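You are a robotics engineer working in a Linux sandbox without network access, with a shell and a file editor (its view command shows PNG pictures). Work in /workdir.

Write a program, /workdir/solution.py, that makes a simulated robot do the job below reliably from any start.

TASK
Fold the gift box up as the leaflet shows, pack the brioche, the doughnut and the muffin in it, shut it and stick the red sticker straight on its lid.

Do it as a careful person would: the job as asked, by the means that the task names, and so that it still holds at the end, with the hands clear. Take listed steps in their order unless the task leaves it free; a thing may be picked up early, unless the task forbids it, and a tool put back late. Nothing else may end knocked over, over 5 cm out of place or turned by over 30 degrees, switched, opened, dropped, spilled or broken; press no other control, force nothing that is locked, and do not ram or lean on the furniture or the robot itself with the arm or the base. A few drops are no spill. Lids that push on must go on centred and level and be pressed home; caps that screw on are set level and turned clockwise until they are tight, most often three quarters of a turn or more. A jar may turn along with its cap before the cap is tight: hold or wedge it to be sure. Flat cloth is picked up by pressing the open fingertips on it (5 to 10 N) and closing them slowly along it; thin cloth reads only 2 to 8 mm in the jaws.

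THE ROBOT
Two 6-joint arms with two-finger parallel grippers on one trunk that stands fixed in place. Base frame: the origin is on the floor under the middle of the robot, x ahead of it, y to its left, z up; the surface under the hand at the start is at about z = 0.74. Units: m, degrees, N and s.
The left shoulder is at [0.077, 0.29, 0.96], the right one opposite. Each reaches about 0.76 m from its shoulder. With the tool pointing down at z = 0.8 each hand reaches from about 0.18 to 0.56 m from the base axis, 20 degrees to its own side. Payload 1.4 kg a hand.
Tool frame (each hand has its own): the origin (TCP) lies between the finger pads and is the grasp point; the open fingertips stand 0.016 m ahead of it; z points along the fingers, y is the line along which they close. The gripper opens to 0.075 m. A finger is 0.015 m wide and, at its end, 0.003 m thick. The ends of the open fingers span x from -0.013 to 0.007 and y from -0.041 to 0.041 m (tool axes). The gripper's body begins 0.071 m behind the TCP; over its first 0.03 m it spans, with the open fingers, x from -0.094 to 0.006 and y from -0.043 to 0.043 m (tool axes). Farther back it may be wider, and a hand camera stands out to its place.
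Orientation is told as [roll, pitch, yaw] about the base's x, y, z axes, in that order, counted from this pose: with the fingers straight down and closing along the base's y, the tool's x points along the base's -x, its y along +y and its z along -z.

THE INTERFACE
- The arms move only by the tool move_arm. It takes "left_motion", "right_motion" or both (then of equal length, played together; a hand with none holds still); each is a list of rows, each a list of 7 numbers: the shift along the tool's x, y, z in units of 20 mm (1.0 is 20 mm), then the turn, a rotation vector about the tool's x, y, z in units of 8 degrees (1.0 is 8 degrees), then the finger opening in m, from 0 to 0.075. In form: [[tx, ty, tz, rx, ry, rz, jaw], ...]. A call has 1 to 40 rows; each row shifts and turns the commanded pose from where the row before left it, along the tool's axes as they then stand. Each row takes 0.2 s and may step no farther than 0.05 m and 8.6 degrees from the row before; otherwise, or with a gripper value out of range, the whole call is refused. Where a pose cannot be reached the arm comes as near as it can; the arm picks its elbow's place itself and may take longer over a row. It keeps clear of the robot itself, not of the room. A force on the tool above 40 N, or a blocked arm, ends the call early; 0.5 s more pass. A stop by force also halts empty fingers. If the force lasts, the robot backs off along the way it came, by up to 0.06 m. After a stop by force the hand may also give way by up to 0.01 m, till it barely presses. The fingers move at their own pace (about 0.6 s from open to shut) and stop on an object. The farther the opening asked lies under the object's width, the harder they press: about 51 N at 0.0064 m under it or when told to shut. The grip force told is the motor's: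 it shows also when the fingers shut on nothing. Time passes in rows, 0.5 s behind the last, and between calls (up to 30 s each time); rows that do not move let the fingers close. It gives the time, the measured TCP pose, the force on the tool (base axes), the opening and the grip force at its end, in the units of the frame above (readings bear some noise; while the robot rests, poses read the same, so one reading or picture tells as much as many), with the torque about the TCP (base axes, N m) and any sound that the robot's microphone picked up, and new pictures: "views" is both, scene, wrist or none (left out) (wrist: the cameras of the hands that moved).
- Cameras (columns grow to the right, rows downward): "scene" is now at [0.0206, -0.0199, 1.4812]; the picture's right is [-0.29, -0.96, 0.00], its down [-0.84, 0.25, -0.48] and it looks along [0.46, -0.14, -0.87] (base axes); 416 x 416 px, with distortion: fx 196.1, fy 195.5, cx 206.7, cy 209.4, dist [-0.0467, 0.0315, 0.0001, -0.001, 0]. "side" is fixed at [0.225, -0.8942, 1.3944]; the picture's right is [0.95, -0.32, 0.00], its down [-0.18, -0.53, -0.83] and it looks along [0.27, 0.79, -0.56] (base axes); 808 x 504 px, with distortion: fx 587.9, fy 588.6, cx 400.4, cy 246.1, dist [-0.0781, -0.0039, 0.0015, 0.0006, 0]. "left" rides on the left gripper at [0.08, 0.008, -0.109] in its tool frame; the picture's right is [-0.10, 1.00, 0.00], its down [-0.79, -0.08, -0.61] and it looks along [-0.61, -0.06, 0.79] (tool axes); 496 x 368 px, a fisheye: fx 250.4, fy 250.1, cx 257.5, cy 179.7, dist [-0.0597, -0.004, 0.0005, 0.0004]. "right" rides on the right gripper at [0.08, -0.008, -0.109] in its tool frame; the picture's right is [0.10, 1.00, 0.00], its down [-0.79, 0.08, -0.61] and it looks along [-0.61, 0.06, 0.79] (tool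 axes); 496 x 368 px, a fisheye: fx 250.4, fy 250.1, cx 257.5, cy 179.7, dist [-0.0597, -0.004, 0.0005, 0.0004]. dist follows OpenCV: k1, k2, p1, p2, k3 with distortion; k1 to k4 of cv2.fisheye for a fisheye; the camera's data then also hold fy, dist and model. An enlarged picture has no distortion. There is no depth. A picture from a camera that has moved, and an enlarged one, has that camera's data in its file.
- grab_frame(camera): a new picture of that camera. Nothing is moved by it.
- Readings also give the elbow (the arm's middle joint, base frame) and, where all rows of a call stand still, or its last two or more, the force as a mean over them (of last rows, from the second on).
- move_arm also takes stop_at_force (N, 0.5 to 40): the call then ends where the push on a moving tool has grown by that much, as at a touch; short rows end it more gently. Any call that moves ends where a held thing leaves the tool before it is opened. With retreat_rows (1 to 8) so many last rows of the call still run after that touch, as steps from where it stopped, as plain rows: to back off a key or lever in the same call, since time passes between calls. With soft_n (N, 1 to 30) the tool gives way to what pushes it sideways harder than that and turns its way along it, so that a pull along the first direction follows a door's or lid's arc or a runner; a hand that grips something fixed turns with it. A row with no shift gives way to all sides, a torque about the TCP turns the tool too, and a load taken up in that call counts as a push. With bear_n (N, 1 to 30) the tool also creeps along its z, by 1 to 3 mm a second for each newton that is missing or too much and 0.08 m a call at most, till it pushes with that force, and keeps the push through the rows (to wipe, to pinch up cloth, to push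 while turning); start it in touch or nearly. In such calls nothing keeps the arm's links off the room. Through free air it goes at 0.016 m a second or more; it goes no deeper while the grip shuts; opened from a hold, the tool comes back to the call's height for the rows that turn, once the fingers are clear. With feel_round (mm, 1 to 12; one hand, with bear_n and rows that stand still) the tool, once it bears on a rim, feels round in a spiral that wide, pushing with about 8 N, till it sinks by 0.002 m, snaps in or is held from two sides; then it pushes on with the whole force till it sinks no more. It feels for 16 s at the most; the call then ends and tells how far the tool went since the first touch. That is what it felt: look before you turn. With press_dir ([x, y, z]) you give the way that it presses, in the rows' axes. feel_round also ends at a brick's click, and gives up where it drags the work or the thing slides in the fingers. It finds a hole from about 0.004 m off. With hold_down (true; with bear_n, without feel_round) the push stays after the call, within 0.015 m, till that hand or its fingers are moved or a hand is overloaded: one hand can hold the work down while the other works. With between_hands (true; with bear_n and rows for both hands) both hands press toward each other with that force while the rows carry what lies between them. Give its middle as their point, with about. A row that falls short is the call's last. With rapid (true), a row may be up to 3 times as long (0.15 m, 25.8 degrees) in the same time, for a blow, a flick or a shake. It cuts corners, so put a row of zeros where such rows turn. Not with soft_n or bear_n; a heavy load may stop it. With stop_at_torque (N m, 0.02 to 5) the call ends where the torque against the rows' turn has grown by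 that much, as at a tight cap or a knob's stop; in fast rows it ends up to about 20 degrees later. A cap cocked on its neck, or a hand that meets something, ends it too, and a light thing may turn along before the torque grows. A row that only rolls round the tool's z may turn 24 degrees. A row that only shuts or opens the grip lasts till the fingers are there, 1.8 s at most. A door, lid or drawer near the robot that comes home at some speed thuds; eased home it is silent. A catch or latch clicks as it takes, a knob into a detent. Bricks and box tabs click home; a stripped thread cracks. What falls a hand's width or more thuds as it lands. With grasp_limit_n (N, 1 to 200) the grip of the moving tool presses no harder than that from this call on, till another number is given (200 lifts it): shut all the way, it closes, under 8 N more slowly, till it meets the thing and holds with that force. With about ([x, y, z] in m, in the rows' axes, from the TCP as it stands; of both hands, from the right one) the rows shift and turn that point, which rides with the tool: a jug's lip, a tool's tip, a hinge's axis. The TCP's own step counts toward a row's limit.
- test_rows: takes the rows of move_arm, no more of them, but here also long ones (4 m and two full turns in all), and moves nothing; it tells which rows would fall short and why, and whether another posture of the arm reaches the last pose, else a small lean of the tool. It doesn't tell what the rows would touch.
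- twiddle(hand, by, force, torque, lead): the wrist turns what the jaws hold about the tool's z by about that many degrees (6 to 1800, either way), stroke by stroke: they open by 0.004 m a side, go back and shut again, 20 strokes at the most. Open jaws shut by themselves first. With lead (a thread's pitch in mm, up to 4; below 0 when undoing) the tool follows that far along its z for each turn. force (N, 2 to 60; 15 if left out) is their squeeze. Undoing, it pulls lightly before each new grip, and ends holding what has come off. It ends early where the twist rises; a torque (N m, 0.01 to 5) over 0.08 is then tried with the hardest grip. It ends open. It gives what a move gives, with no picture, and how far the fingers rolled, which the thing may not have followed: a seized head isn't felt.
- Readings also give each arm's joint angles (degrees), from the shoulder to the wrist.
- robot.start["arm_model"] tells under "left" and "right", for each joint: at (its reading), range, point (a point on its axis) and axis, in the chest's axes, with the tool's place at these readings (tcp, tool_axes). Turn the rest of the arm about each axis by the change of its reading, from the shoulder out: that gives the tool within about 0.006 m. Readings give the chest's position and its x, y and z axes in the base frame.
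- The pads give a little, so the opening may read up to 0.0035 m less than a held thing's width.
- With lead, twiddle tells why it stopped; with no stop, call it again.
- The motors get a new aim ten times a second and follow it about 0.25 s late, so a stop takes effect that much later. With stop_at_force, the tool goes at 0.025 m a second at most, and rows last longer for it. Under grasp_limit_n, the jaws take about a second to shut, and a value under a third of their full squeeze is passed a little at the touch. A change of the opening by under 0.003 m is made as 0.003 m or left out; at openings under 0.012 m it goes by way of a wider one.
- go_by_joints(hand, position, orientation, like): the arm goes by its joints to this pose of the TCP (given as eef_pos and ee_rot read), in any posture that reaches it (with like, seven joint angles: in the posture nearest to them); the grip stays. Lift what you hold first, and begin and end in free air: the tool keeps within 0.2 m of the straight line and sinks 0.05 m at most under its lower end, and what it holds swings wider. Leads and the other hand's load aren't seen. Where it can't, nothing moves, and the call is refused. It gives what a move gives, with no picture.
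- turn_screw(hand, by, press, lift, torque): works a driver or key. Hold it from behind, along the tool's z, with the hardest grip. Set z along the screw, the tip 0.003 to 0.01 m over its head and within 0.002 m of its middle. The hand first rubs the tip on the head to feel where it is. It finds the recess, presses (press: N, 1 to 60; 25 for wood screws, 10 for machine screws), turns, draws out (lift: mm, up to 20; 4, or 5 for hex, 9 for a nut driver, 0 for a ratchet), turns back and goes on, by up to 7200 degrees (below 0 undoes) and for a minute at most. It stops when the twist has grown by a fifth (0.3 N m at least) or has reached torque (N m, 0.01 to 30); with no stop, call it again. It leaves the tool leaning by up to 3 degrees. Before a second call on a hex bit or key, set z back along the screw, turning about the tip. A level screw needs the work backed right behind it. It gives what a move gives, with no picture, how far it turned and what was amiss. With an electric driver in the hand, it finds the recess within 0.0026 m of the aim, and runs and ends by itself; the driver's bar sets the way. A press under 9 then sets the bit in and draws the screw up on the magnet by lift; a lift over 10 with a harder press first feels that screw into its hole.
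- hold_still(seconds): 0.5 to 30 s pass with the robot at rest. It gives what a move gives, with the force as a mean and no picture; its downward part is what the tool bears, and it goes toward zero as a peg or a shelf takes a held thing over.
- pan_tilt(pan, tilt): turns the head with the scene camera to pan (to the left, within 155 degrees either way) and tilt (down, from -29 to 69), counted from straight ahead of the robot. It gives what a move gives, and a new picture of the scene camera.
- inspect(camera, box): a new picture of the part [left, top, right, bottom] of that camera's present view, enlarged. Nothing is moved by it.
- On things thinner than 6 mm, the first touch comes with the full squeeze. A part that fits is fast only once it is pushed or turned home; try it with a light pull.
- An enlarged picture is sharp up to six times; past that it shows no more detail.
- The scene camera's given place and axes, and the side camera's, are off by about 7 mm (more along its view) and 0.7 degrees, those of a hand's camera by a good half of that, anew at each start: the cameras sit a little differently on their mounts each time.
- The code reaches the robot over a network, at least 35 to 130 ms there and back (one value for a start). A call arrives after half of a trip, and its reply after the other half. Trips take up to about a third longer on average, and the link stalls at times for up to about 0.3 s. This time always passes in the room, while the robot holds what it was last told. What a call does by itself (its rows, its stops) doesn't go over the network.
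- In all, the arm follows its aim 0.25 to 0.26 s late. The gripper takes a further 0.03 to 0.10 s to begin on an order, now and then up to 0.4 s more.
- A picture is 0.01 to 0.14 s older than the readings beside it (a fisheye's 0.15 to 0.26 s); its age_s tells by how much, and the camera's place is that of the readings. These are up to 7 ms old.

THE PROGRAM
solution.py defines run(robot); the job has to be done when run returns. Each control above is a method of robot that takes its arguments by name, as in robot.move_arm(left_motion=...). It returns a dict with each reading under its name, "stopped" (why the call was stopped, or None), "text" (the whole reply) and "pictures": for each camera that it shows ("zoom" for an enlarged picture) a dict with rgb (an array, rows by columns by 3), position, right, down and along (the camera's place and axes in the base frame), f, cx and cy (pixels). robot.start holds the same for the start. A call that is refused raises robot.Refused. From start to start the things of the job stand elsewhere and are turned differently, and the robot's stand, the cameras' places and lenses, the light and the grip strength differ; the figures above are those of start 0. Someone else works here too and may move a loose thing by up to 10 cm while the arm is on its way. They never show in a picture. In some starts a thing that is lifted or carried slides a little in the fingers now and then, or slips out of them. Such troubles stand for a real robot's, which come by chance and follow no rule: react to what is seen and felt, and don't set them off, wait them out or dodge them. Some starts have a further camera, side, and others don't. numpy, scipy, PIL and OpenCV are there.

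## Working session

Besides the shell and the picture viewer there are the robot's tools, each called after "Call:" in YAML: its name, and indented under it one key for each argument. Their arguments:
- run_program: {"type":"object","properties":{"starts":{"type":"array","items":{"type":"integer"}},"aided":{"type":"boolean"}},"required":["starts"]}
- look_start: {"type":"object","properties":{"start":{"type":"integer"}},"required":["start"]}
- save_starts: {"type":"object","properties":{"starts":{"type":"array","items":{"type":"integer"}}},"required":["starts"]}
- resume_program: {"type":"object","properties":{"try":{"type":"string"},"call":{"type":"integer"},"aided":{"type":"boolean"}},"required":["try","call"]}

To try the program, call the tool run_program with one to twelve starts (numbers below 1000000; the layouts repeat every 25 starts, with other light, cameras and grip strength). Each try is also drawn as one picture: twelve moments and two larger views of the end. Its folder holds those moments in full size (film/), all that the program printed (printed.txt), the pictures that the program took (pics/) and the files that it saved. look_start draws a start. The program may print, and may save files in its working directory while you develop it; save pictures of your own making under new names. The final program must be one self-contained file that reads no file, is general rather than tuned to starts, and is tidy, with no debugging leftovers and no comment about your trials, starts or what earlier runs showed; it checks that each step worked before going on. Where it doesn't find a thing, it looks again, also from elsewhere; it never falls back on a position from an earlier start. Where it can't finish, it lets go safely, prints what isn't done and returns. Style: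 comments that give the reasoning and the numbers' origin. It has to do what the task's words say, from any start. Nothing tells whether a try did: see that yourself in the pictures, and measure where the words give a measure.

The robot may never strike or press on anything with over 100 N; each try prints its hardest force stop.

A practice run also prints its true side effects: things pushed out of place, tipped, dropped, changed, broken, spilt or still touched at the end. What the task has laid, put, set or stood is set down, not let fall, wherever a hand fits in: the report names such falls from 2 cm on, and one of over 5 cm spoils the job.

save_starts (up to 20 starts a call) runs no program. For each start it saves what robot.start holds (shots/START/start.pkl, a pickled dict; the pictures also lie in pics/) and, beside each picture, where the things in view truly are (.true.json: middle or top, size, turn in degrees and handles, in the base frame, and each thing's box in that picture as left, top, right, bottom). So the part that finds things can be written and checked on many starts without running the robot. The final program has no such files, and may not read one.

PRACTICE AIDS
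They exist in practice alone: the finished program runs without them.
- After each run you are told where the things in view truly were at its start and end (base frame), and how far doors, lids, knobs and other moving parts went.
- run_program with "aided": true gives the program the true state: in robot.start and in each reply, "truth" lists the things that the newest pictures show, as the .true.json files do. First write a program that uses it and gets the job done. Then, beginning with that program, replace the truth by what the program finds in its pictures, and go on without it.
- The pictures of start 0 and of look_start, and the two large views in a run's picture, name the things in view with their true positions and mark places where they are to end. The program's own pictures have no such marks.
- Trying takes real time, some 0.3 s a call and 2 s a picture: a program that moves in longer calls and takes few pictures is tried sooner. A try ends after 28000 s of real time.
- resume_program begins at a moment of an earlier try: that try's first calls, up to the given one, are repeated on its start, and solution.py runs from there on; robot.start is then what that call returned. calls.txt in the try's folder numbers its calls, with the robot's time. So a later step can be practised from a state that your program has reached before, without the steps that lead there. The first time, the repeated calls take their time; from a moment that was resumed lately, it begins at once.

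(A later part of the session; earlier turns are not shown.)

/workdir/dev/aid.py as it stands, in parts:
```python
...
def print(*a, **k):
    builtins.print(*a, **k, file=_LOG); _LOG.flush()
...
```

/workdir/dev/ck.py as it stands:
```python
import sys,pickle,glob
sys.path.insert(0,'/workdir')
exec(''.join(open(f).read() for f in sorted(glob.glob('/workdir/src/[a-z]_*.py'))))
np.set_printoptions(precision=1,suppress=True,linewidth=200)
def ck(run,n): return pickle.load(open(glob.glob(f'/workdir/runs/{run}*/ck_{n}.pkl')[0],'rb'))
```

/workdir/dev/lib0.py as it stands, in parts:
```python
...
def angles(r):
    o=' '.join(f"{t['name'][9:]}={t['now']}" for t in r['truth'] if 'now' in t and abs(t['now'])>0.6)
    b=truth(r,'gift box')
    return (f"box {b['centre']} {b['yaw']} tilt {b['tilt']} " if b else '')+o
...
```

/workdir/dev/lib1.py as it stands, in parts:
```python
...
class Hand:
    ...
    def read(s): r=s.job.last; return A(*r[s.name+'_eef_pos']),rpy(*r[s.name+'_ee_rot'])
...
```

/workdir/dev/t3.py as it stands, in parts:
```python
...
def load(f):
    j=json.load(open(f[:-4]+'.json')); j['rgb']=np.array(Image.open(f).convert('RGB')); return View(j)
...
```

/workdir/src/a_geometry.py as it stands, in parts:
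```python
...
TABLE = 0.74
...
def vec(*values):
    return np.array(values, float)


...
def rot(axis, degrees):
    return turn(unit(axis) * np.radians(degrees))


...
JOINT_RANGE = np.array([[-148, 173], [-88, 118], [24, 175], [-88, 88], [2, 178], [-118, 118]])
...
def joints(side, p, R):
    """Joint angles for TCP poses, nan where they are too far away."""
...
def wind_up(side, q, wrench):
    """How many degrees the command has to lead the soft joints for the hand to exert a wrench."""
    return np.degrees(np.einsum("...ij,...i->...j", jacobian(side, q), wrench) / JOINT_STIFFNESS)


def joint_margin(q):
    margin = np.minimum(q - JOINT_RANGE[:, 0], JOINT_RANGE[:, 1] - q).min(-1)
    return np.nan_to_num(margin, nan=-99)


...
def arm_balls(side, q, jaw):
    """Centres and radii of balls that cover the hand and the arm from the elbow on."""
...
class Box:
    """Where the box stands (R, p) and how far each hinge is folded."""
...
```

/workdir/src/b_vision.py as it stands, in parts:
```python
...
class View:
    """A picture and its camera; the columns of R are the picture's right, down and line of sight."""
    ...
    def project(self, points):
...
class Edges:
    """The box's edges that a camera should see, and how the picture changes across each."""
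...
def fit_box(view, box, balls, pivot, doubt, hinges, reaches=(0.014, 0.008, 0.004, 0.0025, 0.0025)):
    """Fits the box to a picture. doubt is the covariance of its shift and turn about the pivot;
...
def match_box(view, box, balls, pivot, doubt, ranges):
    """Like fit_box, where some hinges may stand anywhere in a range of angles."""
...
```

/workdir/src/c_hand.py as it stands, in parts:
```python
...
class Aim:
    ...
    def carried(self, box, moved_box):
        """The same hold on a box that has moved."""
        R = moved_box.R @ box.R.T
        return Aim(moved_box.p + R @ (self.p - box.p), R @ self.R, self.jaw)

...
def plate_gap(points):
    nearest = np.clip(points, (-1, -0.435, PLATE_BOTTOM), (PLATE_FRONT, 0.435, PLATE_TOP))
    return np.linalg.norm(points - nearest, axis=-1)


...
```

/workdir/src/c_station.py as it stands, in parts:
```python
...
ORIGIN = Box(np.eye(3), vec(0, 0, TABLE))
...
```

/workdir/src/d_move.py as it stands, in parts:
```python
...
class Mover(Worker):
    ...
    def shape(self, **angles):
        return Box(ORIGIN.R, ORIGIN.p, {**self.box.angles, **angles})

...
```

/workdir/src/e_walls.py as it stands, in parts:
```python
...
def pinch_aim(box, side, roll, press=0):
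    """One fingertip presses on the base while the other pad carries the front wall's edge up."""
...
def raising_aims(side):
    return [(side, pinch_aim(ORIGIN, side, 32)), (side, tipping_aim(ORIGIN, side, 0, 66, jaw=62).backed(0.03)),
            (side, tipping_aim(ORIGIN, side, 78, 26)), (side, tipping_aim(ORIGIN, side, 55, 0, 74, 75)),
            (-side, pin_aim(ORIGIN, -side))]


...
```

```bash
cd /workdir && for s in 18 4 14; do echo "#### $s"; cut -c1-210 runs/061_start$s/log.txt; done
```

```text
#### 18
== #0 0s real 0s STEP 0 find the things try 0
#12 10s mount left [-2.6 -3.   5.7] [-0.2  0.   0.4]  
#17 18s mount right [-0.6  0.6 -0.1] [-0.1  0.   0.2]  
== #18 18s real 21s STEP 1 raise the front and back walls try 0
#19   survey share 0.97 sd [0.4 0.2 1.5] moved [0 0 0] off[1 -7] 0.5 front=1(0)
#19 18s station [330.  25.] 7 cost 25.8 free 11.7  
#24   muffin score 0.65 off[-3 5]
#26 30s taken muffin -15 err[0 1 -2] w=32.8 F[1 0 0] box[0 0 1] -0 t0 | muffin inhand[4 -7 -1] onbox[251 170 18] tNone 
#30 36s put err[1 -1 0] w=32.6 F[0 0 1] box[0 0 1] -0 t0 | muffin inhand[4 -8 -3] onbox[445 129 18] tNone 
#40   doughnut score 0.70 off[-10 11]
#43 56s taken doughnut -15 err[0 1 -1] w=32.8 F[0 0 1] box[0 0 1] -0 t0 | doughn inhand[13 -6 -2] onbox[183 224 18] tNone 
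#50 64s put err[0 -2 0] w=32.6 F[-1 2 -1] box[0 0 1] -0 t0 | doughn inhand[14 -6 -3] onbox[365 178 18] tNone 
#63 82s taken brioche -60 err[-1 0 -1] w=32.4 F[0 0 1] box[0 0 1] -0 t0 | brioch inhand[4 -6 -2] onbox[98 266 18] tNone 
#71 91s put err[0 1 -1] w=32.4 F[-2 0 0] box[0 0 1] -0 t0 | brioch inhand[3 -9 -2] onbox[289 223 18] tNone 
#75 96s spots [array([165., 130.]), array([  -2., -203.])] 18  
#83 110s slid err[12 2 -1] w=0.0 F[-3 0 4] box[5 -17 1] 2 t0 
#85 111s station [330.  25.] 7 cost 13.6 free 9.4  
#85 111s spots [array([164., 129.]), array([  -1., -204.])] 18  
#95 124s slid err[-1 3 0] w=0.0 F[1 -3 5] box[3 -6 1] 0 t0 
#97 125s station [331.7  21.2] 8 cost 8.7 free 6.5  
#105 144s shut err[-1 -1 0] w=65.6 F[0 0 25] box[0 0 1] -0 t0 
#106 146s rolled err[6 1 -4] w=38.6 F[1 -2 22] box[-2 1 1] -0 t0 
#114 159s shut err[-2 -4 1] w=64.4 F[-1 -1 25] box[-1 0 1] -0 t0 
#115 162s rolled err[7 -1 -4] w=31.2 F[3 -1 23] box[-3 0 1] -0 t0 front=5
#123   !! ["right hand out of reach, approached as far as the arm can: row 5 (row 5: the arm would meet the robot's body; short by 0.005 m and 1.0 degrees)"]
Trying to raise the front and back walls: an arm stopped: right hand out of reach, approached as far as the arm can: row 5 (row 5: the arm would meet the robot's body; short by 0.005 m and 1.0 degrees).
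   at send:952 < move:928 < move:708 < lift_front:1415 < raise_front:1446 < raise_walls:1956 front=5
== #133 182s real 244s STEP 1 raise the front and back walls try 1
#135 182s station [324.4  19.2] 8 cost 9.9 free 8.3  
#137   look right share 0.82 d [4 -3 0] [0 0 0] sd [0.7 1.1 2.6] front=10(5)
#138   !! ["right hand out of reach, approached as far as the arm can: row 1 (row 1: the arm would meet the robot's body; short by 0.019 m and 0.0 degrees)"]
Trying to raise the front and back walls: an arm stopped: right hand out of reach, approached as far as the arm can: row 1 (row 1: the arm would meet the robot's body; short by 0.019 m and 0.0 degrees).
   at send:952 < move:928 < move:708 < raise_front:1443 < raise_walls:1956 front=5
== #148 203s real 271s STEP 1 raise the front and back walls try 2
== END #148 203s real 271s front=5
#### 4
== #0 0s real 0s STEP 0 find the things try 0
#12 10s mount left [ 1.9 -1.7 -1.8] [-0.2  0.   0.3]  
#17 16s mount right [ 0.6  5.4 -2.1] [ 0.2  0.  -0.3]  
#18   look right share 0.27 d [-13 -2 -17] [-1 1 -6] sd [1.4 3.8 1.9] 
Trying to find the things: the right camera does not find the box.
   at look:1069 < calibrate_hands:1058 < get_bearings:1163 
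== #28 26s real 29s STEP 0 find the things try 1
== #35 27s real 33s STEP 1 raise the front and back walls try 0
#36   survey share 0.96 sd [0.3 0.2 1.3] moved [0 0 0] off[-3 -11] -0.8 front=0(0)
#36 27s station [370. -35.] 15 cost 23.4 free 6.4  
#46 42s taken muffin -15 err[-1 0 1] w=33.6 F[-1 0 0] box[0 0 1] 1 t0 | muffin inhand[4 -7 -3] onbox[166 230 19] tNone 
#53 50s put err[2 -2 1] w=33.6 F[2 0 0] box[0 0 1] 1 t0 | muffin inhand[3 -9 -4] onbox[331 255 18] tNone 
#64 65s taken doughnut -15 err[-2 1 -1] w=32.6 F[-1 1 0] box[0 0 1] 1 t0 | doughn inhand[11 -5 -2] onbox[80 254 18] tNone 
#68 70s put err[0 0 0] w=32.6 F[-2 1 0] box[0 0 1] 1 t0 | doughn inhand[10 -8 -2] onbox[248 276 19] tNone 
#79 86s taken brioche -90 err[0 1 -1] w=32.4 F[0 0 0] box[0 0 1] 1 t0 | brioch inhand[2 1 -2] onbox[-11 273 18] tNone 
#83 90s put err[-1 -1 -1] w=32.4 F[0 0 0] box[0 0 1] 1 t0 | brioch inhand[4 1 -2] onbox[-34 350 18] tNone 
#87 97s spots [array([ -1., 205.]), array([  -2., -203.])] 18  
#94   look right share 0.99 d [-5 -12 -1] [1 3 -5] sd [0.6 0.4 2. ] 
#97 109s slid err[-1 1 1] w=0.0 F[-1 -3 8] box[-3 -8 1] 0 t0 
#99 110s station [369.8 -42.9] 14 cost 2.7 free 2.7  
#107 127s shut err[0 2 1] w=68.0 F[-1 0 24] box[-2 0 1] 1 t0 
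#108 130s rolled err[6 1 -2] w=45.0 F[1 -2 22] box[-3 0 1] 1 t0 front=5
#112   look left share 0.73 d [0 0 0] [0 0 0] sd [0.8 0.8 1.9] front=9(5)
#117 142s shut err[-1 2 0] w=67.8 F[0 1 24] box[0 -1 1] 1 t0 front=5
#118 146s rolled err[-2 1 -1] w=59.6 F[-2 2 22] box[1 0 1] 1 t0 front=42
#123   look left share 0.73 d [3 -2 3] [0 1 0] sd [0.6 0.8 0.7] front=29(18)
#127 160s shut err[-4 1 3] w=68.0 F[0 0 27] box[-2 0 1] 1 t0 front=18
#128 164s rolled err[-10 1 3] w=53.2 F[-2 0 21] box[-1 0 1] 1 t0 front=62
#133   look left share 0.71 d [3 0 -3] [0 0 0] sd [0.5 0.9 0.8] front=40(31)
#138 180s shut err[-2 3 0] w=66.6 F[0 1 26] box[-2 0 1] 1 t0 front=34
#139 184s rolled err[-2 1 -7] w=1.6 F[3 -2 20] box[-2 0 1] 1 t0 front=127
#156 211s grasped err[1 -1 -1] w=1.2 F[0 0 0] box[0 2 1] 1 t0 front=66
#161 221s first err[-3 2 0] w=1.2 F[-1 1 0] box[38 4 53] -1 t71 front=34 back=71
#165 225s deep err[1 0 1] w=75.0 F[0 0 2] box[13 5 31] -1 t35 front=54 back=35
#167 232s 70 err[1 1 2] w=1.8 F[-3 3 4] box[35 5 48] -2 t66 front=4 back=66
#174 244s carried [380. -50.] 38 err[1 -4 9] w=1.6 F[1 -1 1] box[53 -1 61] 0 t86 front=4 back=83 lid=3 wingL=3
#177 254s held err[8 -2 12] w=1.6 F[3 0 11] box[103 2 35] 2 t150 back=142 lid=8
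#179 257s open err[-1 3 -2] w=60.0 F[0 0 1] box[42 3 53] 0 t86 front=27 back=86 feL=5
#181 260s shallow err[1 -1 -2] w=1.2 F[0 0 0] box[53 2 53] 0 t85 front=18 back=85
#182 262s carried [380. -50.] 30 err[1 1 0] w=1.2 F[-1 0 0] box[58 5 55] 1 t83 front=20 back=82
#186 267s down err[-2 1 -4] w=1.2 F[1 1 4] box[-3 5 1] 0 t0 front=88 back=69
#189 276s over err[-2 1 -3] w=1.2 F[0 -1 6] box[-3 2 1] -1 t0 front=137 back=53
== #194 284s real 415s STEP 2 build the side walls try 0
#195 284s station [400.  -5.] 0 cost 11.1 free 11.1  
#200 293s holding err[0 -2 0] w=1.2 F[0 1 0] box[1 -1 1] 1 t0 front=87 back=62
#204 298s carried [400.  -5.] 0 err[0 0 1] w=1.2 F[1 -1 1] box[3 1 2] 0 t0 front=87 back=62
, j.hands[-1])
         ~~~~~~~~~~^^^^^^^^^^^^^^^^^^^^^^^^^^^^
  File "solution.py", line 2097, in experiment
    j.work()
    ~~~~~~^^
  File "solution.py", line 1981, in work
    step()
    ~~~~^^
  File "solution.py", line 1964, in build_sides
    self.build_side(self.hands[side])
    ~~~~~~~~~~~~~~~^^^^^^^^^^^^^^^^^^
  File "solution.py", line 1632, in build_side
    self.fold_ear(hand, wall)
    ~~~~~~~~~~~~~^^^^^^^^^^^^
  File "solution.py", line 1550, in fold_ear
    self.approach(hand, ear_aim(box, side, wall, 0, 16), 0.04, back=(50, 95))
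    ~~~~~~~~~~~~~^^^^^^^^^^^^^^^^^^^^^^^^^^^^^^^^^^^^^^^^^^^^^^^^^^^^^^^^^^^^
TypeError: Worker.approach() got multiple values for argument 'back'

== END #206 299s real 440s front=87 back=62
#### 14
== #0 0s real 0s STEP 0 find the things try 0
#12 7s mount left [-3.4 -0.9  9.2] [-0.1  0.   0.2]  
#17 14s mount right [-3.6 -0.8 -2.4] [-0.1  0.   0.1]  
== #18 14s real 17s STEP 1 raise the front and back walls try 0
#19   survey share 0.95 sd [0.5 0.4 1.8] moved [0 0 0] off[-8 7] -0.1 front=1(0)
#19 14s station [400.  55.] 7 cost 8.1 free 7.5  
#19 14s spots [array([164., 129.]), array([ -80., -136.])] 17  
#29 32s slid err[11 -5 3] w=0.0 F[-6 2 5] box[1 2 1] -2 t0 
#31 33s station [401.1  57.2] 6 cost 2.5 free 2.5  
#41 52s shut err[1 1 0] w=67.2 F[-3 1 23] box[0 0 1] 0 t0 
#42 55s rolled err[7 -1 -2] w=42.6 F[-2 0 21] box[1 0 1] 0 t0 front=6
#51 67s shut err[0 3 0] w=65.4 F[-3 0 25] box[-1 -1 1] -0 t0 front=6
#52 71s rolled err[-1 1 4] w=61.5 F[-1 0 24] box[-1 -1 1] -0 t0 front=47
#57   look left share 0.64 d [-1 1 -6] [0 -1 0] sd [0.5 0.9 0.8] front=15(22)
#62 86s shut err[-2 0 -5] w=63.0 F[-1 1 23] box[0 0 1] 0 t0 front=22
Trying to raise the front and back walls: the left hand cannot reach.
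   at joints_for:686 < command_for:690 < rows_to:699 < move:917 < move:708 < lift_front:1418 < raise_front:1446 < raise_walls:1956 front=22
== #72 98s real 135s STEP 1 raise the front and back walls try 1
#74   survey share 0.92 sd [0.4 0.3 1.5] moved [-2 0 2] off[-6 7] -0.2 front=17(23)
#74 98s station [414.4  56.4] 5 cost 6.1 free 6.1  
#76   look left share 0.54 d [1 0 -1] [0 -1 0] sd [0.5 1.2 0.8] front=15(23)
#81 115s shut err[-2 1 -5] w=63.9 F[0 0 22] box[-1 0 1] 0 t0 front=24
Trying to raise the front and back walls: the left hand cannot reach.
   at joints_for:686 < command_for:690 < rows_to:699 < move:917 < move:708 < lift_front:1418 < raise_front:1446 < raise_walls:1956 front=24
== #91 127s real 164s STEP 1 raise the front and back walls try 2
== END #91 127s real 164s front=23
```

```bash
cd /workdir && for s in 10 16 21; do echo "#### $s"; grep -v -E '^ +(~|\^|File|j\.|self\.|step)' runs/061_start$s/log.txt | cut -c1-210 ; done
```

```text
#### 10
== #0 0s real 0s STEP 0 find the things try 0
#7   doughnut score 1.00 off[-18 -7]
#7   brioche score 1.00 off[-18 -9]
#7   muffin score 1.00 off[-20 -4]
#12 9s mount left [ 5.   3.4 -3.2] [ 0.4  0.  -0.6]  
#13   look left share 0.89 d [-11 -2 1] [2 1 1] sd [0.7 0.5 1.1] 
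#17 16s mount right [-4.5  0.1  5.2] [ 0.  0. -0.]  
#18   look right share 0.88 d [-9 -15 -1] [-2 1 -1] sd [0.6 0.6 1.1] 
== #18 16s real 20s STEP 1 raise the front and back walls try 0
#19   survey share 0.96 sd [0.5 0.3 1.8] moved [0 0 0] off[-13 -5] 1.2 front=1(0)
#19 16s station [370.  -5.] 0 cost 8.5 free 7.2  
#29 31s taken doughnut 0 err[-1 1 -1] w=32.6 F[0 0 0] box[0 0 1] -1 t0 | doughn inhand[-7 0 -2] onbox[55 254 18] tNone 
#36 39s put err[-1 1 -1] w=32.6 F[1 0 1] box[0 0 1] -1 t0 | doughn inhand[-8 -3 -2] onbox[278 291 18] tNone 
#52 62s taken brioche 45 err[1 0 0] w=32.6 F[0 0 0] box[0 0 1] -1 t0 | brioch inhand[-3 -5 -3] onbox[-35 267 18] tNone 
#59 70s put err[2 1 2] w=32.6 F[-1 -1 2] box[0 0 1] -1 t0 | brioch inhand[-3 -6 -3] onbox[181 302 20] tNone 
#63 75s spots [array([ -1., 204.]), array([  -1., -146.])] 17  
#75 91s slid err[-1 -3 2] w=0.0 F[0 3 6] box[-2 3 1] 0 t0 
#77 93s station [364.2  -4.8] 0 cost 3.0 free 3.0  
#80   look right share 0.65 d [1 -4 2] [0 0 0] sd [0.7 0.9 1.9] front=5(0)
#85 111s shut err[-1 -1 0] w=67.7 F[-1 0 24] box[-1 0 1] -1 t0 
#86 114s rolled err[7 0 -5] w=40.8 F[1 0 21] box[-2 0 1] -1 t0 front=4
#90   look right share 0.64 d [1 1 1] [0 1 0] sd [0.8 0.8 1.7] front=11(4)
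#95 127s shut err[-2 -2 1] w=67.0 F[-1 0 26] box[-1 0 1] -1 t0 front=4
#96 130s rolled err[-1 -1 0] w=61.9 F[1 1 21] box[-1 0 1] -1 t0 front=44
#107 147s shut err[-3 -4 0] w=61.9 F[0 1 24] box[-1 0 1] -1 t0 front=20
#108 151s rolled err[-6 -3 -4] w=49.3 F[-3 -1 18] box[2 1 1] -1 t0 front=59
#119 168s shut err[4 -3 0] w=51.3 F[1 0 22] box[-1 0 1] -1 t0 front=48
#120 172s rolled err[12 0 -15] w=1.4 F[3 1 15] box[4 1 1] -0 t0 front=123
#136 201s grasped err[1 -1 -2] w=1.4 F[-1 -2 1] box[1 0 1] -1 t0 front=67
#141 211s first err[-1 -3 -2] w=1.4 F[0 0 -2] box[41 -2 52] -1 t76 front=29 back=76
#147 217s deep err[1 2 2] w=74.8 F[1 0 0] box[13 -1 33] -1 t38 front=49 back=38
#149 224s 70 err[0 1 3] w=1.7 F[-2 -1 -1] box[37 -3 49] 1 t67 front=4 back=67
#156 238s carried [360.  85.] -45 err[-1 4 10] w=1.7 F[0 0 -1] box[52 0 58] -1 t86 front=4 back=83 lid=3
#158 247s held err[1 3 8] w=1.7 F[0 -1 9] box[95 -1 36] -1 t152 back=143 lid=9 beR=-3
#160   !! ["right hand out of reach, approached as far as the arm can: row 1 (row 1: the arm can't take that pose from this posture; short by 0.0 m and 3.0 degrees)"]
Trying to raise the front and back walls: an arm stopped: right hand out of reach, approached as far as the arm can: row 1 (row 1: the arm can't take that pose from this posture; short by 0.0 m and 3.0 degrees)
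   at send:952 < grip:718 < raise_back:1494 < raise_walls:1958 front=18 back=83
== #170 261s real 373s STEP 1 raise the front and back walls try 1
#171   survey share 0.06 sd [1.3 1.2 6.1] moved [3 1 0] off[-52 66] -17.0 
#172   survey share 0.07 sd [1.3 1.2 6. ] moved [2 1 1] off[-52 66] -16.9 
#173   survey share 0.28 sd [0.9 0.4 2.8] moved [93 -95 -3] off[37 -30] 1.0 
Trying to raise the front and back walls: the head camera does not find the box.
   at survey:1100 front=18 back=83
== #181 268s real 379s STEP 1 raise the front and back walls try 2
== END #181 268s real 379s front=18 back=83
#### 16
== #0 0s real 0s STEP 0 find the things try 0
#12 8s mount left [-2.6  4.6 -1.1] [-0.4  0.   0.7]  
#13   look left share 0.85 d [-10 17 -1] [0 1 3] sd [0.6 0.6 1.1] 
#17 14s mount right [ 0.9 -2.9  2.1] [ 0.  0. -0.]  
#18   look right share 0.95 d [-11 6 0] [1 -1 -1] sd [1.1 0.6 1.2] 
== #18 14s real 17s STEP 1 raise the front and back walls try 0
#19   survey share 0.97 sd [0.4 0.3 1.7] moved [0 0 0] off[-11 8] -0.3 front=0(0)
#19 14s station [370.  25.] -15 cost 6.1 free 6.1  
#19 14s spots [array([ -2., 204.]), array([ 164., -129.])] 18  
#31 33s slid err[7 6 2] w=0.0 F[-3 0 7] box[10 1 1] 2 t0 
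#33 34s station [382.   22.5] -13 cost 3.2 free 3.2  
#36   look right share 0.69 d [2 1 0] [0 0 0] sd [0.7 0.8 2.1] front=5(0)
#43 53s shut err[-2 -2 1] w=67.1 F[-1 1 25] box[-2 1 1] 0 t0 
#44 56s rolled err[-4 0 2] w=63.2 F[-1 1 23] box[-2 1 1] 0 t0 front=26
#54 70s shut err[-2 -2 1] w=67.9 F[0 -1 24] box[-1 0 1] 0 t0 front=7
#55 73s rolled err[-4 -1 1] w=51.1 F[-3 -2 22] box[6 0 1] 1 t0 front=42
#66 90s shut err[-2 -2 1] w=66.7 F[0 0 24] box[0 0 1] 0 t0 front=20
Trying to raise the front and back walls: the right hand cannot reach.
   at joints_for:686 < command_for:690 < rows_to:699 < move:917 < move:708 < lift_front:1418 < raise_front:1446 < raise_walls:1956 front=20
== #76 104s real 141s STEP 1 raise the front and back walls try 1
#78   survey share 0.93 sd [0.4 0.3 1.5] moved [0 0 3] off[-8 7] -0.7 front=14(20)
#78 104s station [400.  10.] -22 cost 5.5 free 5.5  
#78 104s spots [array([ -2., 204.]), array([ 164., -129.])] 18  
#87 119s slid err[8 0 2] w=0.0 F[-3 0 6] box[2 2 1] 0 t0 front=20
#89 121s station [398.6  10.8] -24 cost 1.1 free 1.1  
#92   look right share 0.67 d [-3 -1 -4] [0 -1 0] sd [0.6 0.8 0.9] front=15(20)
#96 138s shut err[-2 -3 -2] w=67.1 F[-1 -1 23] box[-1 0 1] 1 t0 front=20
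#97 141s rolled err[-4 0 -3] w=52.6 F[-4 -5 22] box[4 1 1] 1 t0 front=60
#100   survey share 0.70 sd [0.5 0.3 2.2] moved [7 -2 0] off[-11 7] -0.0 front=30(30)
#102   look right share 0.66 d [-3 2 -1] [0 -1 0] sd [0.6 0.8 0.7] front=23(30)
#109 159s shut err[0 -2 -4] w=67.1 F[0 -1 22] box[-1 0 1] 0 t0 front=33
Trying to raise the front and back walls: the right hand cannot reach.
   at joints_for:686 < command_for:690 < rows_to:699 < move:917 < move:708 < lift_front:1418 < raise_front:1446 < raise_walls:1956 front=33
== #119 172s real 222s STEP 1 raise the front and back walls try 2
== END #119 172s real 222s front=31
#### 21
== #0 0s real 0s STEP 0 find the things try 0
#11 8s mount left [-5.8 -1.   4.7] [-0.1  0.   0.2]  
#12   look left share 0.87 d [5 9 -4] [2 1 0] sd [1.1 0.6 1.1] 
#16 15s mount right [ 0.5  1.5 -2.9] [ 0.1  0.  -0.1]  
#17   look right share 0.83 d [5 -9 -3] [-1 1 0] sd [0.9 0.5 1.1] 
== #17 15s real 18s STEP 1 raise the front and back walls try 0
#18 15s station [440. 130.] 7 cost 20.1 free 11.2  
#28 29s taken muffin -15 err[1 -1 0] w=32.6 F[0 0 0] box[0 0 1] -0 t0 | muffin inhand[7 -7 -3] onbox[196 290 18] tNone 
#33 34s put err[-2 0 -1] w=32.6 F[-3 -1 1] box[0 0 1] -0 t0 | muffin inhand[6 -11 -2] onbox[279 347 18] tNone 
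#50 55s taken doughnut -15 err[1 0 0] w=32.6 F[-1 0 1] box[0 0 1] -0 t0 | doughn inhand[11 -7 -3] onbox[107 294 18] tNone 
#55 61s put err[0 0 0] w=32.6 F[-1 0 1] box[0 0 1] -0 t0 | doughn inhand[12 -8 -1] onbox[196 353 20] tNone 
#69 78s taken brioche -15 err[-2 0 -1] w=32.6 F[0 -1 0] box[0 0 1] -0 t0 | brioch inhand[12 -8 -2] onbox[16 299 18] tNone 
#73 82s put err[-1 0 0] w=32.6 F[-1 -1 0] box[0 0 1] -0 t0 | brioch inhand[12 -9 -1] onbox[136 354 20] tNone 
#77 87s spots [array([ -1., 204.]), array([  -1., -204.])] 18  
#85 98s slid err[1 8 1] w=0.0 F[-2 -2 4] box[-8 -19 1] -2 t0 
#87 99s station [435.  110.4] 7 cost 5.2 free 5.2  
#90   look left share 0.62 d [4 -2 9] [0 1 0] sd [0.7 0.8 1. ] front=14(0)
#97 119s shut err[-7 0 1] w=70.3 F[2 -2 29] box[-2 0 1] -1 t0 
#98 122s rolled err[7 -3 -4] w=35.2 F[2 0 23] box[-3 0 1] -1 t0 
#103   look left share 0.65 d [1 0 3] [0 1 0] sd [0.6 0.9 0.8] front=18(2)
#110 139s shut err[-10 1 4] w=64.0 F[1 -1 36] box[-3 0 1] 0 t0 
#111 143s rolled err[-9 -1 6] w=54.8 F[3 -3 29] box[0 0 1] 0 t0 front=38
#116   look left share 0.69 d [0 1 -5] [0 0 0] sd [0.5 0.9 0.7] front=24(13)
#121 158s shut err[-5 -2 3] w=67.3 F[-1 0 26] box[-1 0 1] 0 t0 front=13
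#122 162s rolled err[-9 -3 2] w=54.0 F[-2 0 23] box[1 0 1] -1 t0 front=53
#125   survey share 0.86 sd [0.6 0.3 1.8] moved [5 1 1] off[6 1] 0.6 front=21(26)
#132 178s shut err[3 0 -7] w=13.3 F[5 1 20] box[-2 -1 1] -1 t0 front=74
#133 181s rolled err[21 -6 -22] w=2.2 F[-6 1 18] box[16 -6 2] -2 t1 front=114
#150 210s grasped err[2 -2 -1] w=1.5 F[1 0 0] box[1 3 1] -0 t0 front=66
#155 219s first err[2 1 -2] w=1.1 F[-1 -1 -3] box[42 5 53] -2 t72 front=31 back=72
#161 225s deep err[-1 0 -2] w=74.7 F[1 -1 0] box[14 6 31] -1 t35 front=49 back=35
#163 232s 70 err[3 1 3] w=1.5 F[-1 0 0] box[38 6 49] -2 t67 front=3 back=67
#170 246s carried [430.  25.] 45 err[1 -5 11] w=1.5 F[1 0 0] box[56 3 59] -1 t86 back=83 lid=3
#173 255s held err[4 -1 8] w=1.5 F[1 1 8] box[98 5 36] -1 t151 back=142 lid=9
#175 259s open err[-5 -3 9] w=60.3 F[0 1 0] box[38 6 53] -1 t83 front=17 back=83
#177 262s shallow err[-3 0 1] w=1.5 F[0 1 0] box[48 6 54] -1 t86 front=16 back=86
#181 267s down err[-1 -1 2] w=1.5 F[-1 3 9] box[0 3 1] -1 t0 front=88 back=70
#183 275s over err[-1 0 0] w=1.5 F[0 -2 4] box[0 1 1] -1 t0 front=136 back=57
== #188 282s real 421s STEP 2 build the side walls try 0
#189 282s station [400.  10.] 0 cost 12.6 free 12.6  
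#194 290s holding err[0 -2 0] w=1.1 F[0 0 0] box[1 0 1] -1 t0 front=87 back=62
#195 294s carried [400.  10.] 0 err[1 -1 0] w=1.1 F[0 1 0] box[4 4 1] -1 t0 front=86 back=62
, j.hands[-1])
TypeError: Worker.approach() got multiple values for argument 'back'

== END #197 295s real 441s front=87 back=62
```

```bash
cd /workdir
cat > dev/rec.py <<'E'
exec(open('/workdir/dev/ck.py').read())
def recs(pat):
    for d in sorted(glob.glob(f'/workdir/runs/{pat}*')):
        try: f=open(d+'/recs.pkl','rb')
        except FileNotFoundError: continue
        while True:
            try: r=pickle.load(f)
            except EOFError: break
            r['data']['rgb']=cv2.imdecode(np.frombuffer(r['data']['png'],np.uint8),1)
            v=View(r['data']); v.p,v.R=r['p'],r['R']; r['view']=v; r['run']=d.split('/')[-1]; r['box']=Box(*r['box']); yield r
def draw(view,box,balls,col=(0,255,0),im=None,scale=2):
    im=cv2.resize(view.rgb,None,fx=scale,fy=scale) if im is None else im
    e=Edges(view,box,balls,0.002)
    for p in (view.project(e.points)+.5)*scale-.5: cv2.circle(im,(int(p[0]),int(p[1])),1,col,-1)
    return im
def sheet(ims,cols,path='/workdir/dev/m.png',w=None):
    w=w or ims[0].shape[1]; ims=[cv2.resize(i,(w,int(i.shape[0]*w/i.shape[1])),interpolation=cv2.INTER_AREA) for i in ims]; h=max(i.shape[0] for i in ims)
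    ims=[np.pad(i,((0,h-i.shape[0]),(0,0),(0,0))) for i in ims]+[np.zeros((h,w,3),np.uint8)]*(-len(ims)%cols)
    cv2.imwrite(path,np.vstack([np.hstack(ims[k:k+cols]) for k in range(0,len(ims),cols)])[...,::-1])
E
cat > dev/t1.py <<'E'
exec(open('/workdir/dev/rec.py').read())
ims=[]
for r in recs('061_start4'):
    if r['count'] in (18,123) and r['kind'] in('left','right'): ims.append(draw(r['view'],r['box'],r['balls']))
for r in recs('061_start14'):
    if r['count'] in (74,76): ims.append(draw(r['view'],r['box'],r['balls']))
sheet(ims,2,w=760)
E
python3 dev/t1.py; grep -n -A3 "^160\|^159" runs/061_start10/calls.txt | cut -c1-300 | head; python3 - <<'E'
exec(open('/workdir/dev/ck.py').read())
d,h=ck('061_start10',160); print(d['state']['right_joint angles'], d['state']['text'][:600]); print(joints(-1,*h[-1]['command']))
E
```

```text
159:159 249.1 s move_arm
160:160 250.7 s move_arm
161-161 250.8 s inspect
162-162 250.9 s inspect
163-163 251.8 s move_arm
[47.7, 11.8, 0.0, 130.2, -3.9, 90.5, 2.5] clock: 250.7
left_eef_pos: [0.2931, 0.4244, 0.9785]
left_ee_rot: [-0.5, -18.0, -0.9]
left_contact_force: [-0.7, -0.8, -0.1]
left_mean force: [-0.32, -0.19, 0.21]
left_ft_torque: [0.04, -0.05, -0.04]
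left_gripper_width: 0.0
left_grasp_force: 38.7
left_joint angles: [-29.4, -7.7, 0.0, 111.5, 60.8, 80.6, -29.1]
left_elbow: [0.047, 0.2919, 1.2219]
right_eef_pos: [0.3286, -0.004, 0.854]
right_ee_rot: [1.7, -41.8, 44.3]
right_contact_force: [-0.1, 0.6, 0.7]
right_mean force: [0.17, 0.25, -0.05]
right_ft_torque: [-0.02, -0.04, 0.01]
right_gripper_width: 0.0595
right_grasp_force: 0.1
right_joint angle
[ 47.7  11.8 130.2  -3.8  90.6   2.6]
```

View /workdir/dev/m.png

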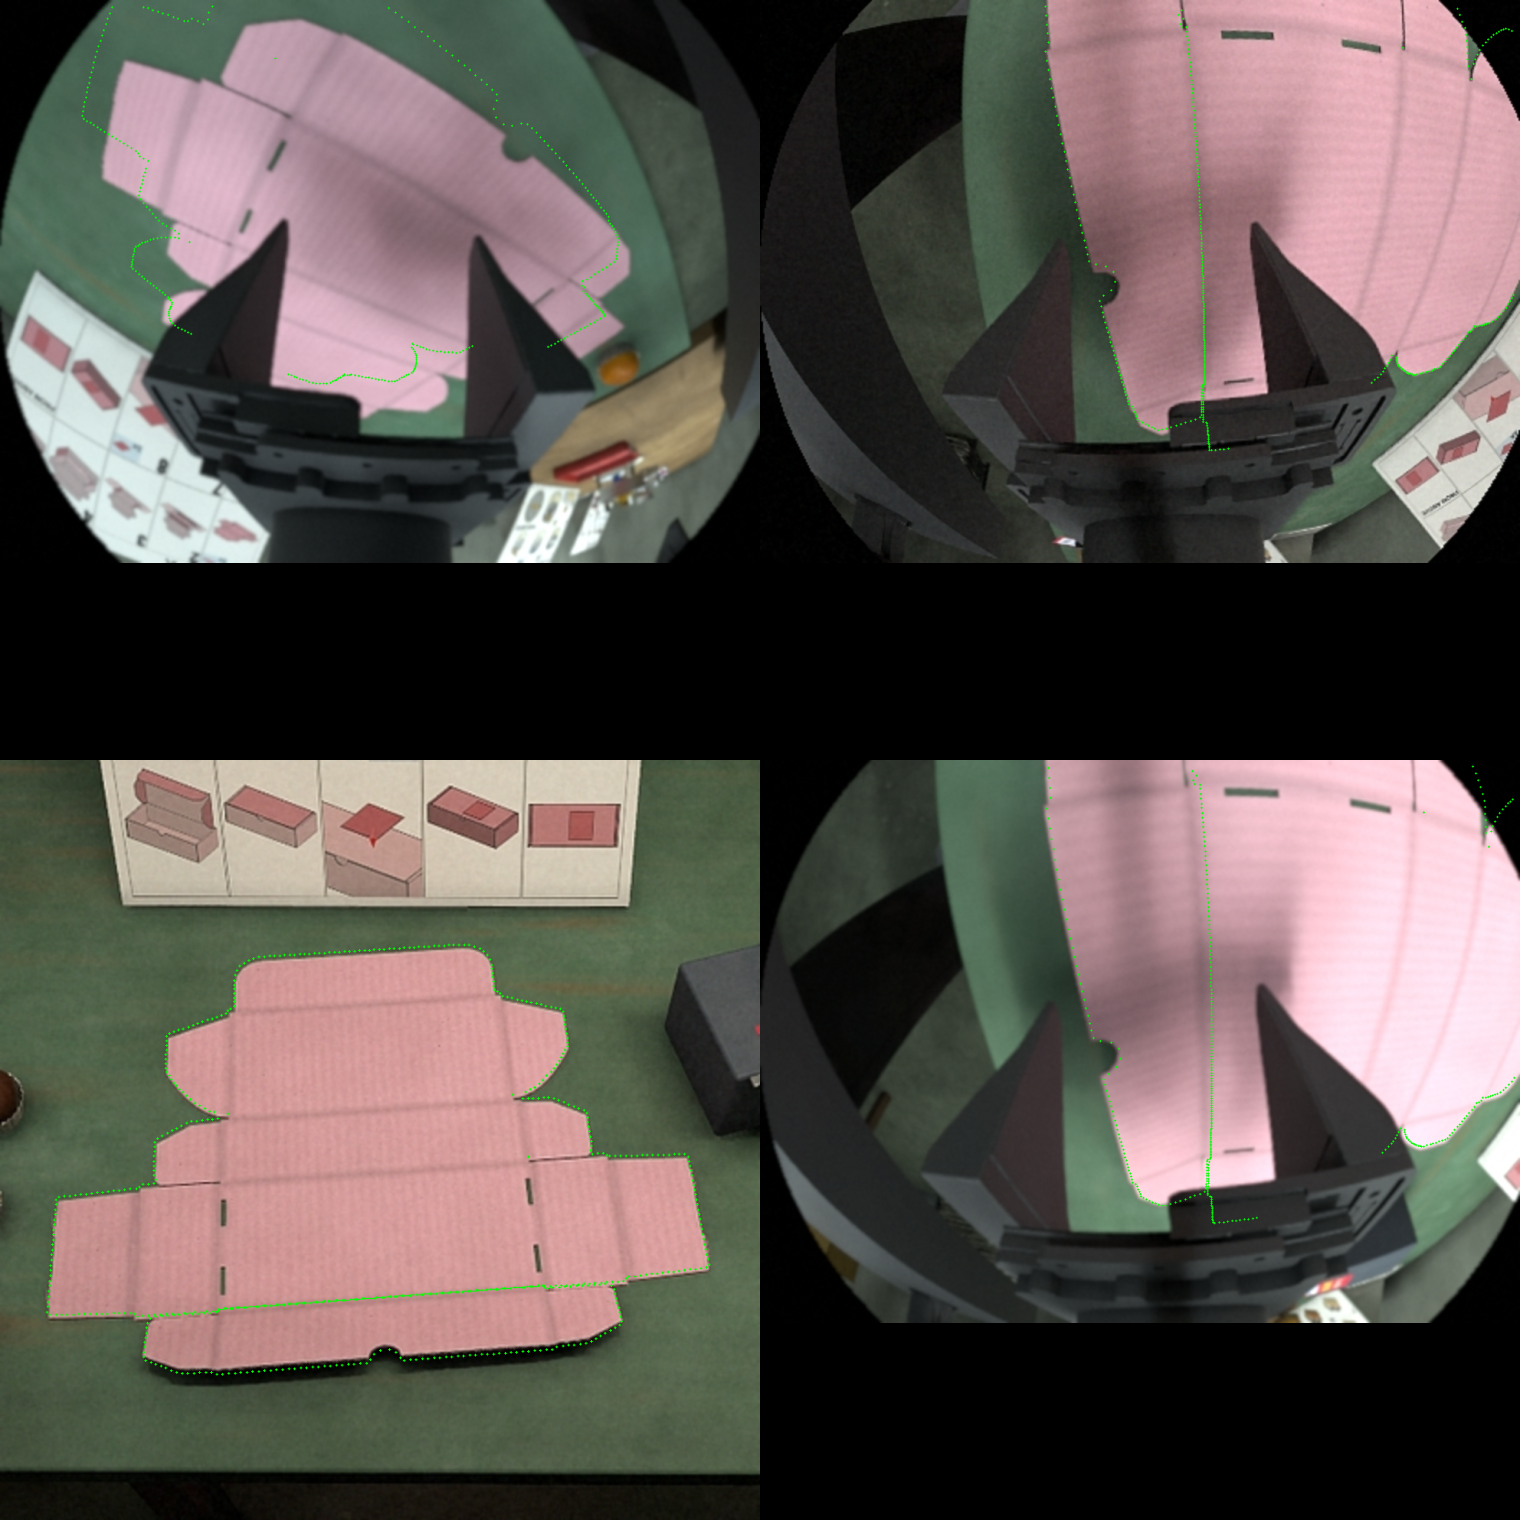

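```bash
cd /workdir && cat > dev/t1.py <<'E'
exec(open('/workdir/dev/rec.py').read())
for r in recs('061_start'):
    if r['kind']=='scene' and 'front' in r['ranges'] and 2<r['true']['front']<70 and r['true']['back']<3:
        view,box,balls=r['view'],r['box'],r['balls']
        doubt = np.diag(vec(0.012, 0.012, 0.002, 0.008, 0.008, 0.06)**2)
        out=[]
        b,_,after,share=match_box(view,box,balls,box.p,doubt,r['ranges']); out.append(f"match {b.angles['front']:.1f} z{(b.p[2]-TABLE)*1000:.1f} s{share:.2f} sd{np.degrees(after[6,6]**.5):.1f}")
        tb=Box(box.R,box.p,{**box.angles,'front':r['true']['front']})
        b,_,after,share=fit_box(view,tb,balls,box.p,doubt,{'front':10}); out.append(f"fromtrue {b.angles['front']:.1f} z{(b.p[2]-TABLE)*1000:.1f} s{share:.2f}")
        d2=np.diag(vec(0.012, 0.012, 0.0005, 0.002, 0.002, 0.06)**2)
        b,_,after,share=fit_box(view,box,balls,box.p,d2,{'front':20}); out.append(f"tight {b.angles['front']:.1f} z{(b.p[2]-TABLE)*1000:.1f} s{share:.2f}")
        print(r['run'],r['count'],'true',r['true']['front'],'prior',round(box.angles['front']),*out,sep=' | ')
E
python3 dev/t1.py
```

```text
061_start10 | 88 | true | 4.0 | prior | 5 | match 3.9 z0.0 s0.93 sd1.4 | fromtrue 2.7 z0.1 s0.93 | tight 3.3 z-0.2 s0.92
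061_start10 | 99 | true | 20.3 | prior | 11 | match 17.6 z1.3 s0.91 sd0.6 | fromtrue 18.6 z0.4 s0.92 | tight 19.2 z-0.2 s0.92
061_start10 | 111 | true | 29.6 | prior | 18 | match 28.4 z0.8 s0.88 sd0.6 | fromtrue 28.8 z0.4 s0.89 | tight 29.2 z-0.2 s0.89
061_start10 | 123 | true | 68.1 | prior | 26 | match 66.1 z2.7 s0.90 sd1.0 | fromtrue 68.1 z0.6 s0.90 | tight 93.0 z-0.3 s0.84
061_start14 | 44 | true | 5.5 | prior | 1 | match 5.2 z-0.3 s0.96 sd1.2 | fromtrue 4.1 z-0.1 s0.95 | tight 4.4 z-0.1 s0.96
061_start14 | 55 | true | 22.2 | prior | 6 | match 19.7 z0.5 s0.94 sd0.6 | fromtrue 18.9 z-0.2 s0.89 | tight 21.0 z-0.1 s0.95
061_start14 | 74 | true | 23.4 | prior | 15 | match 17.2 z2.4 s0.92 sd0.5 | fromtrue 18.6 z-0.1 s0.91 | tight 20.8 z-0.3 s0.98
061_start16 | 46 | true | 7.3 | prior | 5 | match 6.3 z-0.1 s0.89 sd1.3 | fromtrue 5.5 z-0.4 s0.88 | tight 6.3 z-0.3 s0.89
061_start16 | 58 | true | 18.8 | prior | 11 | match 16.7 z0.2 s0.80 sd0.8 | fromtrue 16.6 z0.0 s0.79 | tight 17.1 z-0.2 s0.79
061_start16 | 78 | true | 20.2 | prior | 22 | match 14.0 z2.6 s0.93 sd0.6 | fromtrue 17.2 z0.2 s0.96 | tight 18.0 z-0.3 s0.95
061_start16 | 100 | true | 30.5 | prior | 15 | match 30.1 z0.3 s0.70 sd0.6 | fromtrue 29.9 z-0.1 s0.68 | tight 30.4 z-0.1 s0.68
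061_start18 | 117 | true | 5.4 | prior | 3 | match 4.8 z-1.0 s0.95 sd1.7 | fromtrue 4.1 z-0.8 s0.95 | tight 5.2 z-0.3 s0.95
061_start18 | 135 | true | 5.4 | prior | 8 | match 2.9 z-0.9 s0.98 sd1.4 | fromtrue 2.0 z-0.8 s0.97 | tight 2.5 z-0.4 s0.98
061_start21 | 114 | true | 12.9 | prior | 18 | match 10.1 z0.3 s0.87 sd1.1 | fromtrue 9.5 z0.7 s0.85 | tight 9.7 z0.0 s0.85
061_start21 | 125 | true | 25.5 | prior | 24 | match 21.4 z1.2 s0.86 sd0.6 | fromtrue 21.4 z-0.2 s0.88 | tight 24.1 z-0.1 s0.94
061_start21 | 136 | true | 64.3 | prior | 22 | match 65.7 z0.5 s0.87 sd1.2 | fromtrue 66.0 z0.3 s0.88 | tight 67.1 z0.0 s0.93
061_start4 | 110 | true | 4.8 | prior | 4 | match 3.9 z-0.0 s0.86 sd1.5 | fromtrue 3.4 z0.4 s0.84 | tight 2.7 z0.3 s0.83
061_start4 | 121 | true | 18.3 | prior | 9 | match 14.6 z0.0 s0.71 sd1.3 | fromtrue 13.4 z0.6 s0.69 | tight 13.5 z0.3 s0.69
061_start4 | 131 | true | 31.2 | prior | 29 | match 28.8 z1.0 s0.77 sd0.7 | fromtrue 30.0 z0.4 s0.80 | tight 29.7 z0.1 s0.78
061_start4 | 142 | true | 69.9 | prior | 40 | match 68.9 z2.0 s0.72 sd1.4 | fromtrue 78.1 z0.7 s0.65 | tight 96.6 z-0.0 s0.57
```

```bash
cd /workdir && cat > dev/feas.py <<'E'
exec(open('/workdir/dev/ck.py').read())
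def margins(aims,x,y,th):
    b=Box(rot(W,th),vec(x,y,TABLE)); out=[]
    for side,g in aims:
        g2=g.carried(ORIGIN,b); q=joints(side,g2.p,g2.R); m=float(joint_margin(q))
        j=int(np.argmin(np.nan_to_num(np.minimum(q-JOINT_RANGE[:,0],JOINT_RANGE[:,1]-q),nan=-99)))+1
        if m>-50:
            w=np.r_[b.R@g.wrench[:3],b.R@g.wrench[3:]]
            pl=min((plate_gap(c)-r).min()*1000 for c,r in (arm_balls(side,q,g.jaw),arm_balls(side,q+wind_up(side,q,w),g.jaw)))
            if pl<m: m,j=pl,0
        out.append((m,j))
    return out
def show(aims,ths,xs=np.arange(.28,.5,.02),ys=np.arange(-.15,.2,.05)):
    for th in ths:
        print('theta',th,'   y:',*[f'{y:8.2f}' for y in ys])
        for x in xs:
            row=[]
            for y in ys:
                ms=margins(aims,x,y,th); k=int(np.argmin([m for m,_ in ms])); row.append(f'{ms[k][0]:4.0f}/{k}j{ms[k][1]}' if ms[k][0]>-9 else '       .')
            if any('/' in r for r in row): print(f'  x={x:.2f}     ',*row)
E
cat > dev/t1.py <<'E'
exec(open('/workdir/dev/feas.py').read())
side=1
aims=[(1,pinch_aim(ORIGIN,1,0,24)),(1,pinch_aim(Box(ORIGIN.R,ORIGIN.p,{'front':20}),1,36))]+raising_aims(1)[1:]
show(aims,(-30,-15,0,15,30,45))
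print('only ladder'); show(aims[:2],(-15,0,15,30,45))
E
python3 dev/t1.py
```

```text
theta -30    y:    -0.15    -0.10    -0.05     0.00     0.05     0.10     0.15
theta -15    y:    -0.15    -0.10    -0.05     0.00     0.05     0.10     0.15
  x=0.32             .        .   -9/0j0        .        .        .        .
  x=0.34             .        .        .   -2/5j6        .        .        .
  x=0.36             .        .        .   -3/1j4        .        .        .
  x=0.38             .        .        .        .   -9/5j6        .        .
  x=0.40             .        .        .        .   -8/5j6        .        .
theta 0    y:    -0.15    -0.10    -0.05     0.00     0.05     0.10     0.15
  x=0.32             .        .   -9/2j0   -9/2j0   -9/2j0   -9/2j0   -9/5j6
  x=0.34             .        .   -1/1j4    6/2j3    2/2j3   -1/5j6   -7/5j6
  x=0.36             .        .        .    4/1j4    7/2j3    0/5j6   -6/5j6
  x=0.38             .        .        .   -2/1j4    5/1j4    1/5j6   -5/5j6
  x=0.40             .        .        .        .   -0/1j4    3/5j6   -3/5j6
  x=0.42             .        .        .        .   -7/1j4    0/1j4   -2/5j6
  x=0.44             .        .        .        .        .   -6/1j4   -1/5j6
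  x=0.46             .        .        .        .        .        .   -7/1j4
theta 15    y:    -0.15    -0.10    -0.05     0.00     0.05     0.10     0.15
  x=0.36             .        .    2/2j0    2/2j0    0/2j3   -4/2j3   -4/2j3
  x=0.38             .        .   -4/1j4    8/1j4    4/2j3   -1/2j3    0/2j3
  x=0.40             .        .        .    1/1j4    7/2j3    4/2j3   -4/5j3
  x=0.42             .        .        .        .    2/1j4   -3/5j3        .
theta 30    y:    -0.15    -0.10    -0.05     0.00     0.05     0.10     0.15
theta 45    y:    -0.15    -0.10    -0.05     0.00     0.05     0.10     0.15
only ladder
theta -15    y:    -0.15    -0.10    -0.05     0.00     0.05     0.10     0.15
  x=0.32             .        .   -9/0j0        .        .        .        .
  x=0.34             .        .        .    2/1j4    1/0j0   -1/0j0   -4/0j0
  x=0.36             .        .        .   -3/1j4    5/1j4   10/1j4   13/0j0
  x=0.38             .        .        .        .    0/1j4    6/1j4   11/1j4
  x=0.40             .        .        .        .   -5/1j4    2/1j4    7/1j4
  x=0.42             .        .        .        .        .   -3/1j4    2/1j4
  x=0.44             .        .        .        .        .        .   -3/1j4
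theta 0    y:    -0.15    -0.10    -0.05     0.00     0.05     0.10     0.15
  x=0.30             .   -4/0j0        .        .        .        .        .
  x=0.32             .        .   -0/0j0   -1/0j0   -4/0j0   -5/0j0   -7/0j0
  x=0.34             .        .   -1/1j4    9/1j4   14/1j4   13/0j0   10/0j0
  x=0.36             .        .        .    4/1j4   10/1j4   14/1j4   17/1j4
  x=0.38             .        .        .   -2/1j4    5/1j4   10/1j4   13/1j4
  x=0.40             .        .        .        .   -0/1j4    6/1j4    9/1j4
  x=0.42             .        .        .        .   -7/1j4    0/1j4    5/1j4
  x=0.44             .        .        .        .        .   -6/1j4   -1/1j4
  x=0.46             .        .        .        .        .        .   -7/1j4
theta 15    y:    -0.15    -0.10    -0.05     0.00     0.05     0.10     0.15
  x=0.30             .   -3/0j0   -9/0j0        .        .        .        .
  x=0.32             .    7/1j4    3/0j0    1/0j0    1/0j0   -0/0j0   -2/0j0
  x=0.34             .        .   12/1j4   18/1j4   19/0j0   18/0j0   16/0j0
  x=0.36             .        .    6/1j4   13/1j4   18/1j4   20/1j4   21/1j4
  x=0.38             .        .   -4/1j4    8/1j4   13/1j4   16/1j4   18/1j4
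  x=0.40             .        .        .    1/1j4    8/1j4   12/1j4   14/1j4
  x=0.42             .        .        .        .    2/1j4    7/1j4    9/1j4
  x=0.44             .        .        .        .   -7/1j4    1/1j4    4/1j4
  x=0.46             .        .        .        .        .   -8/1j4   -2/1j4
theta 30    y:    -0.15    -0.10    -0.05     0.00     0.05     0.10     0.15
  x=0.32             .   -3/0j0   -3/0j0   -3/0j0   -3/0j0   -3/0j0   -4/0j0
  x=0.34             .   16/0j0   16/0j0   16/0j0   15/0j0   15/0j0   14/0j0
  x=0.36             .    9/1j3   21/1j4   26/1j4   28/1j4   29/1j4   29/1j4
  x=0.38             .        .   15/1j4   21/1j4   24/1j4   25/1j4   25/1j4
  x=0.40             .        .    6/1j4   15/1j4   19/1j4   21/1j4   21/1j4
  x=0.42             .        .        .    8/1j4   14/1j4   16/1j4   17/1j4
  x=0.44             .        .        .   -5/1j4    7/1j4   10/1j4   12/1j4
  x=0.46             .        .        .        .   -3/1j4    4/1j4    6/1j4
  x=0.48             .        .        .        .        .   -7/1j4   -1/1j4
theta 45    y:    -0.15    -0.10    -0.05     0.00     0.05     0.10     0.15
  x=0.34             .    4/0j0    4/0j0    4/0j0    4/0j0    4/0j0    4/0j0
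  x=0.36             .   12/0j3   23/0j0   23/0j0   23/0j0   23/0j0   22/0j0
  x=0.38             .        .   31/0j4   36/1j4   37/1j4   36/1j4   35/1j4
  x=0.40             .        .   27/1j4   31/1j4   32/1j4   32/1j4   31/1j4
  x=0.42             .        .   18/1j3   25/1j4   27/1j4   28/1j4   27/1j4
  x=0.44             .        .        .   18/1j4   22/1j4   23/1j4   22/1j4
  x=0.46             .        .        .    6/1j3   15/1j4   17/1j4   17/1j4
  x=0.48             .        .        .        .    6/1j4   10/1j4   11/1j4
```

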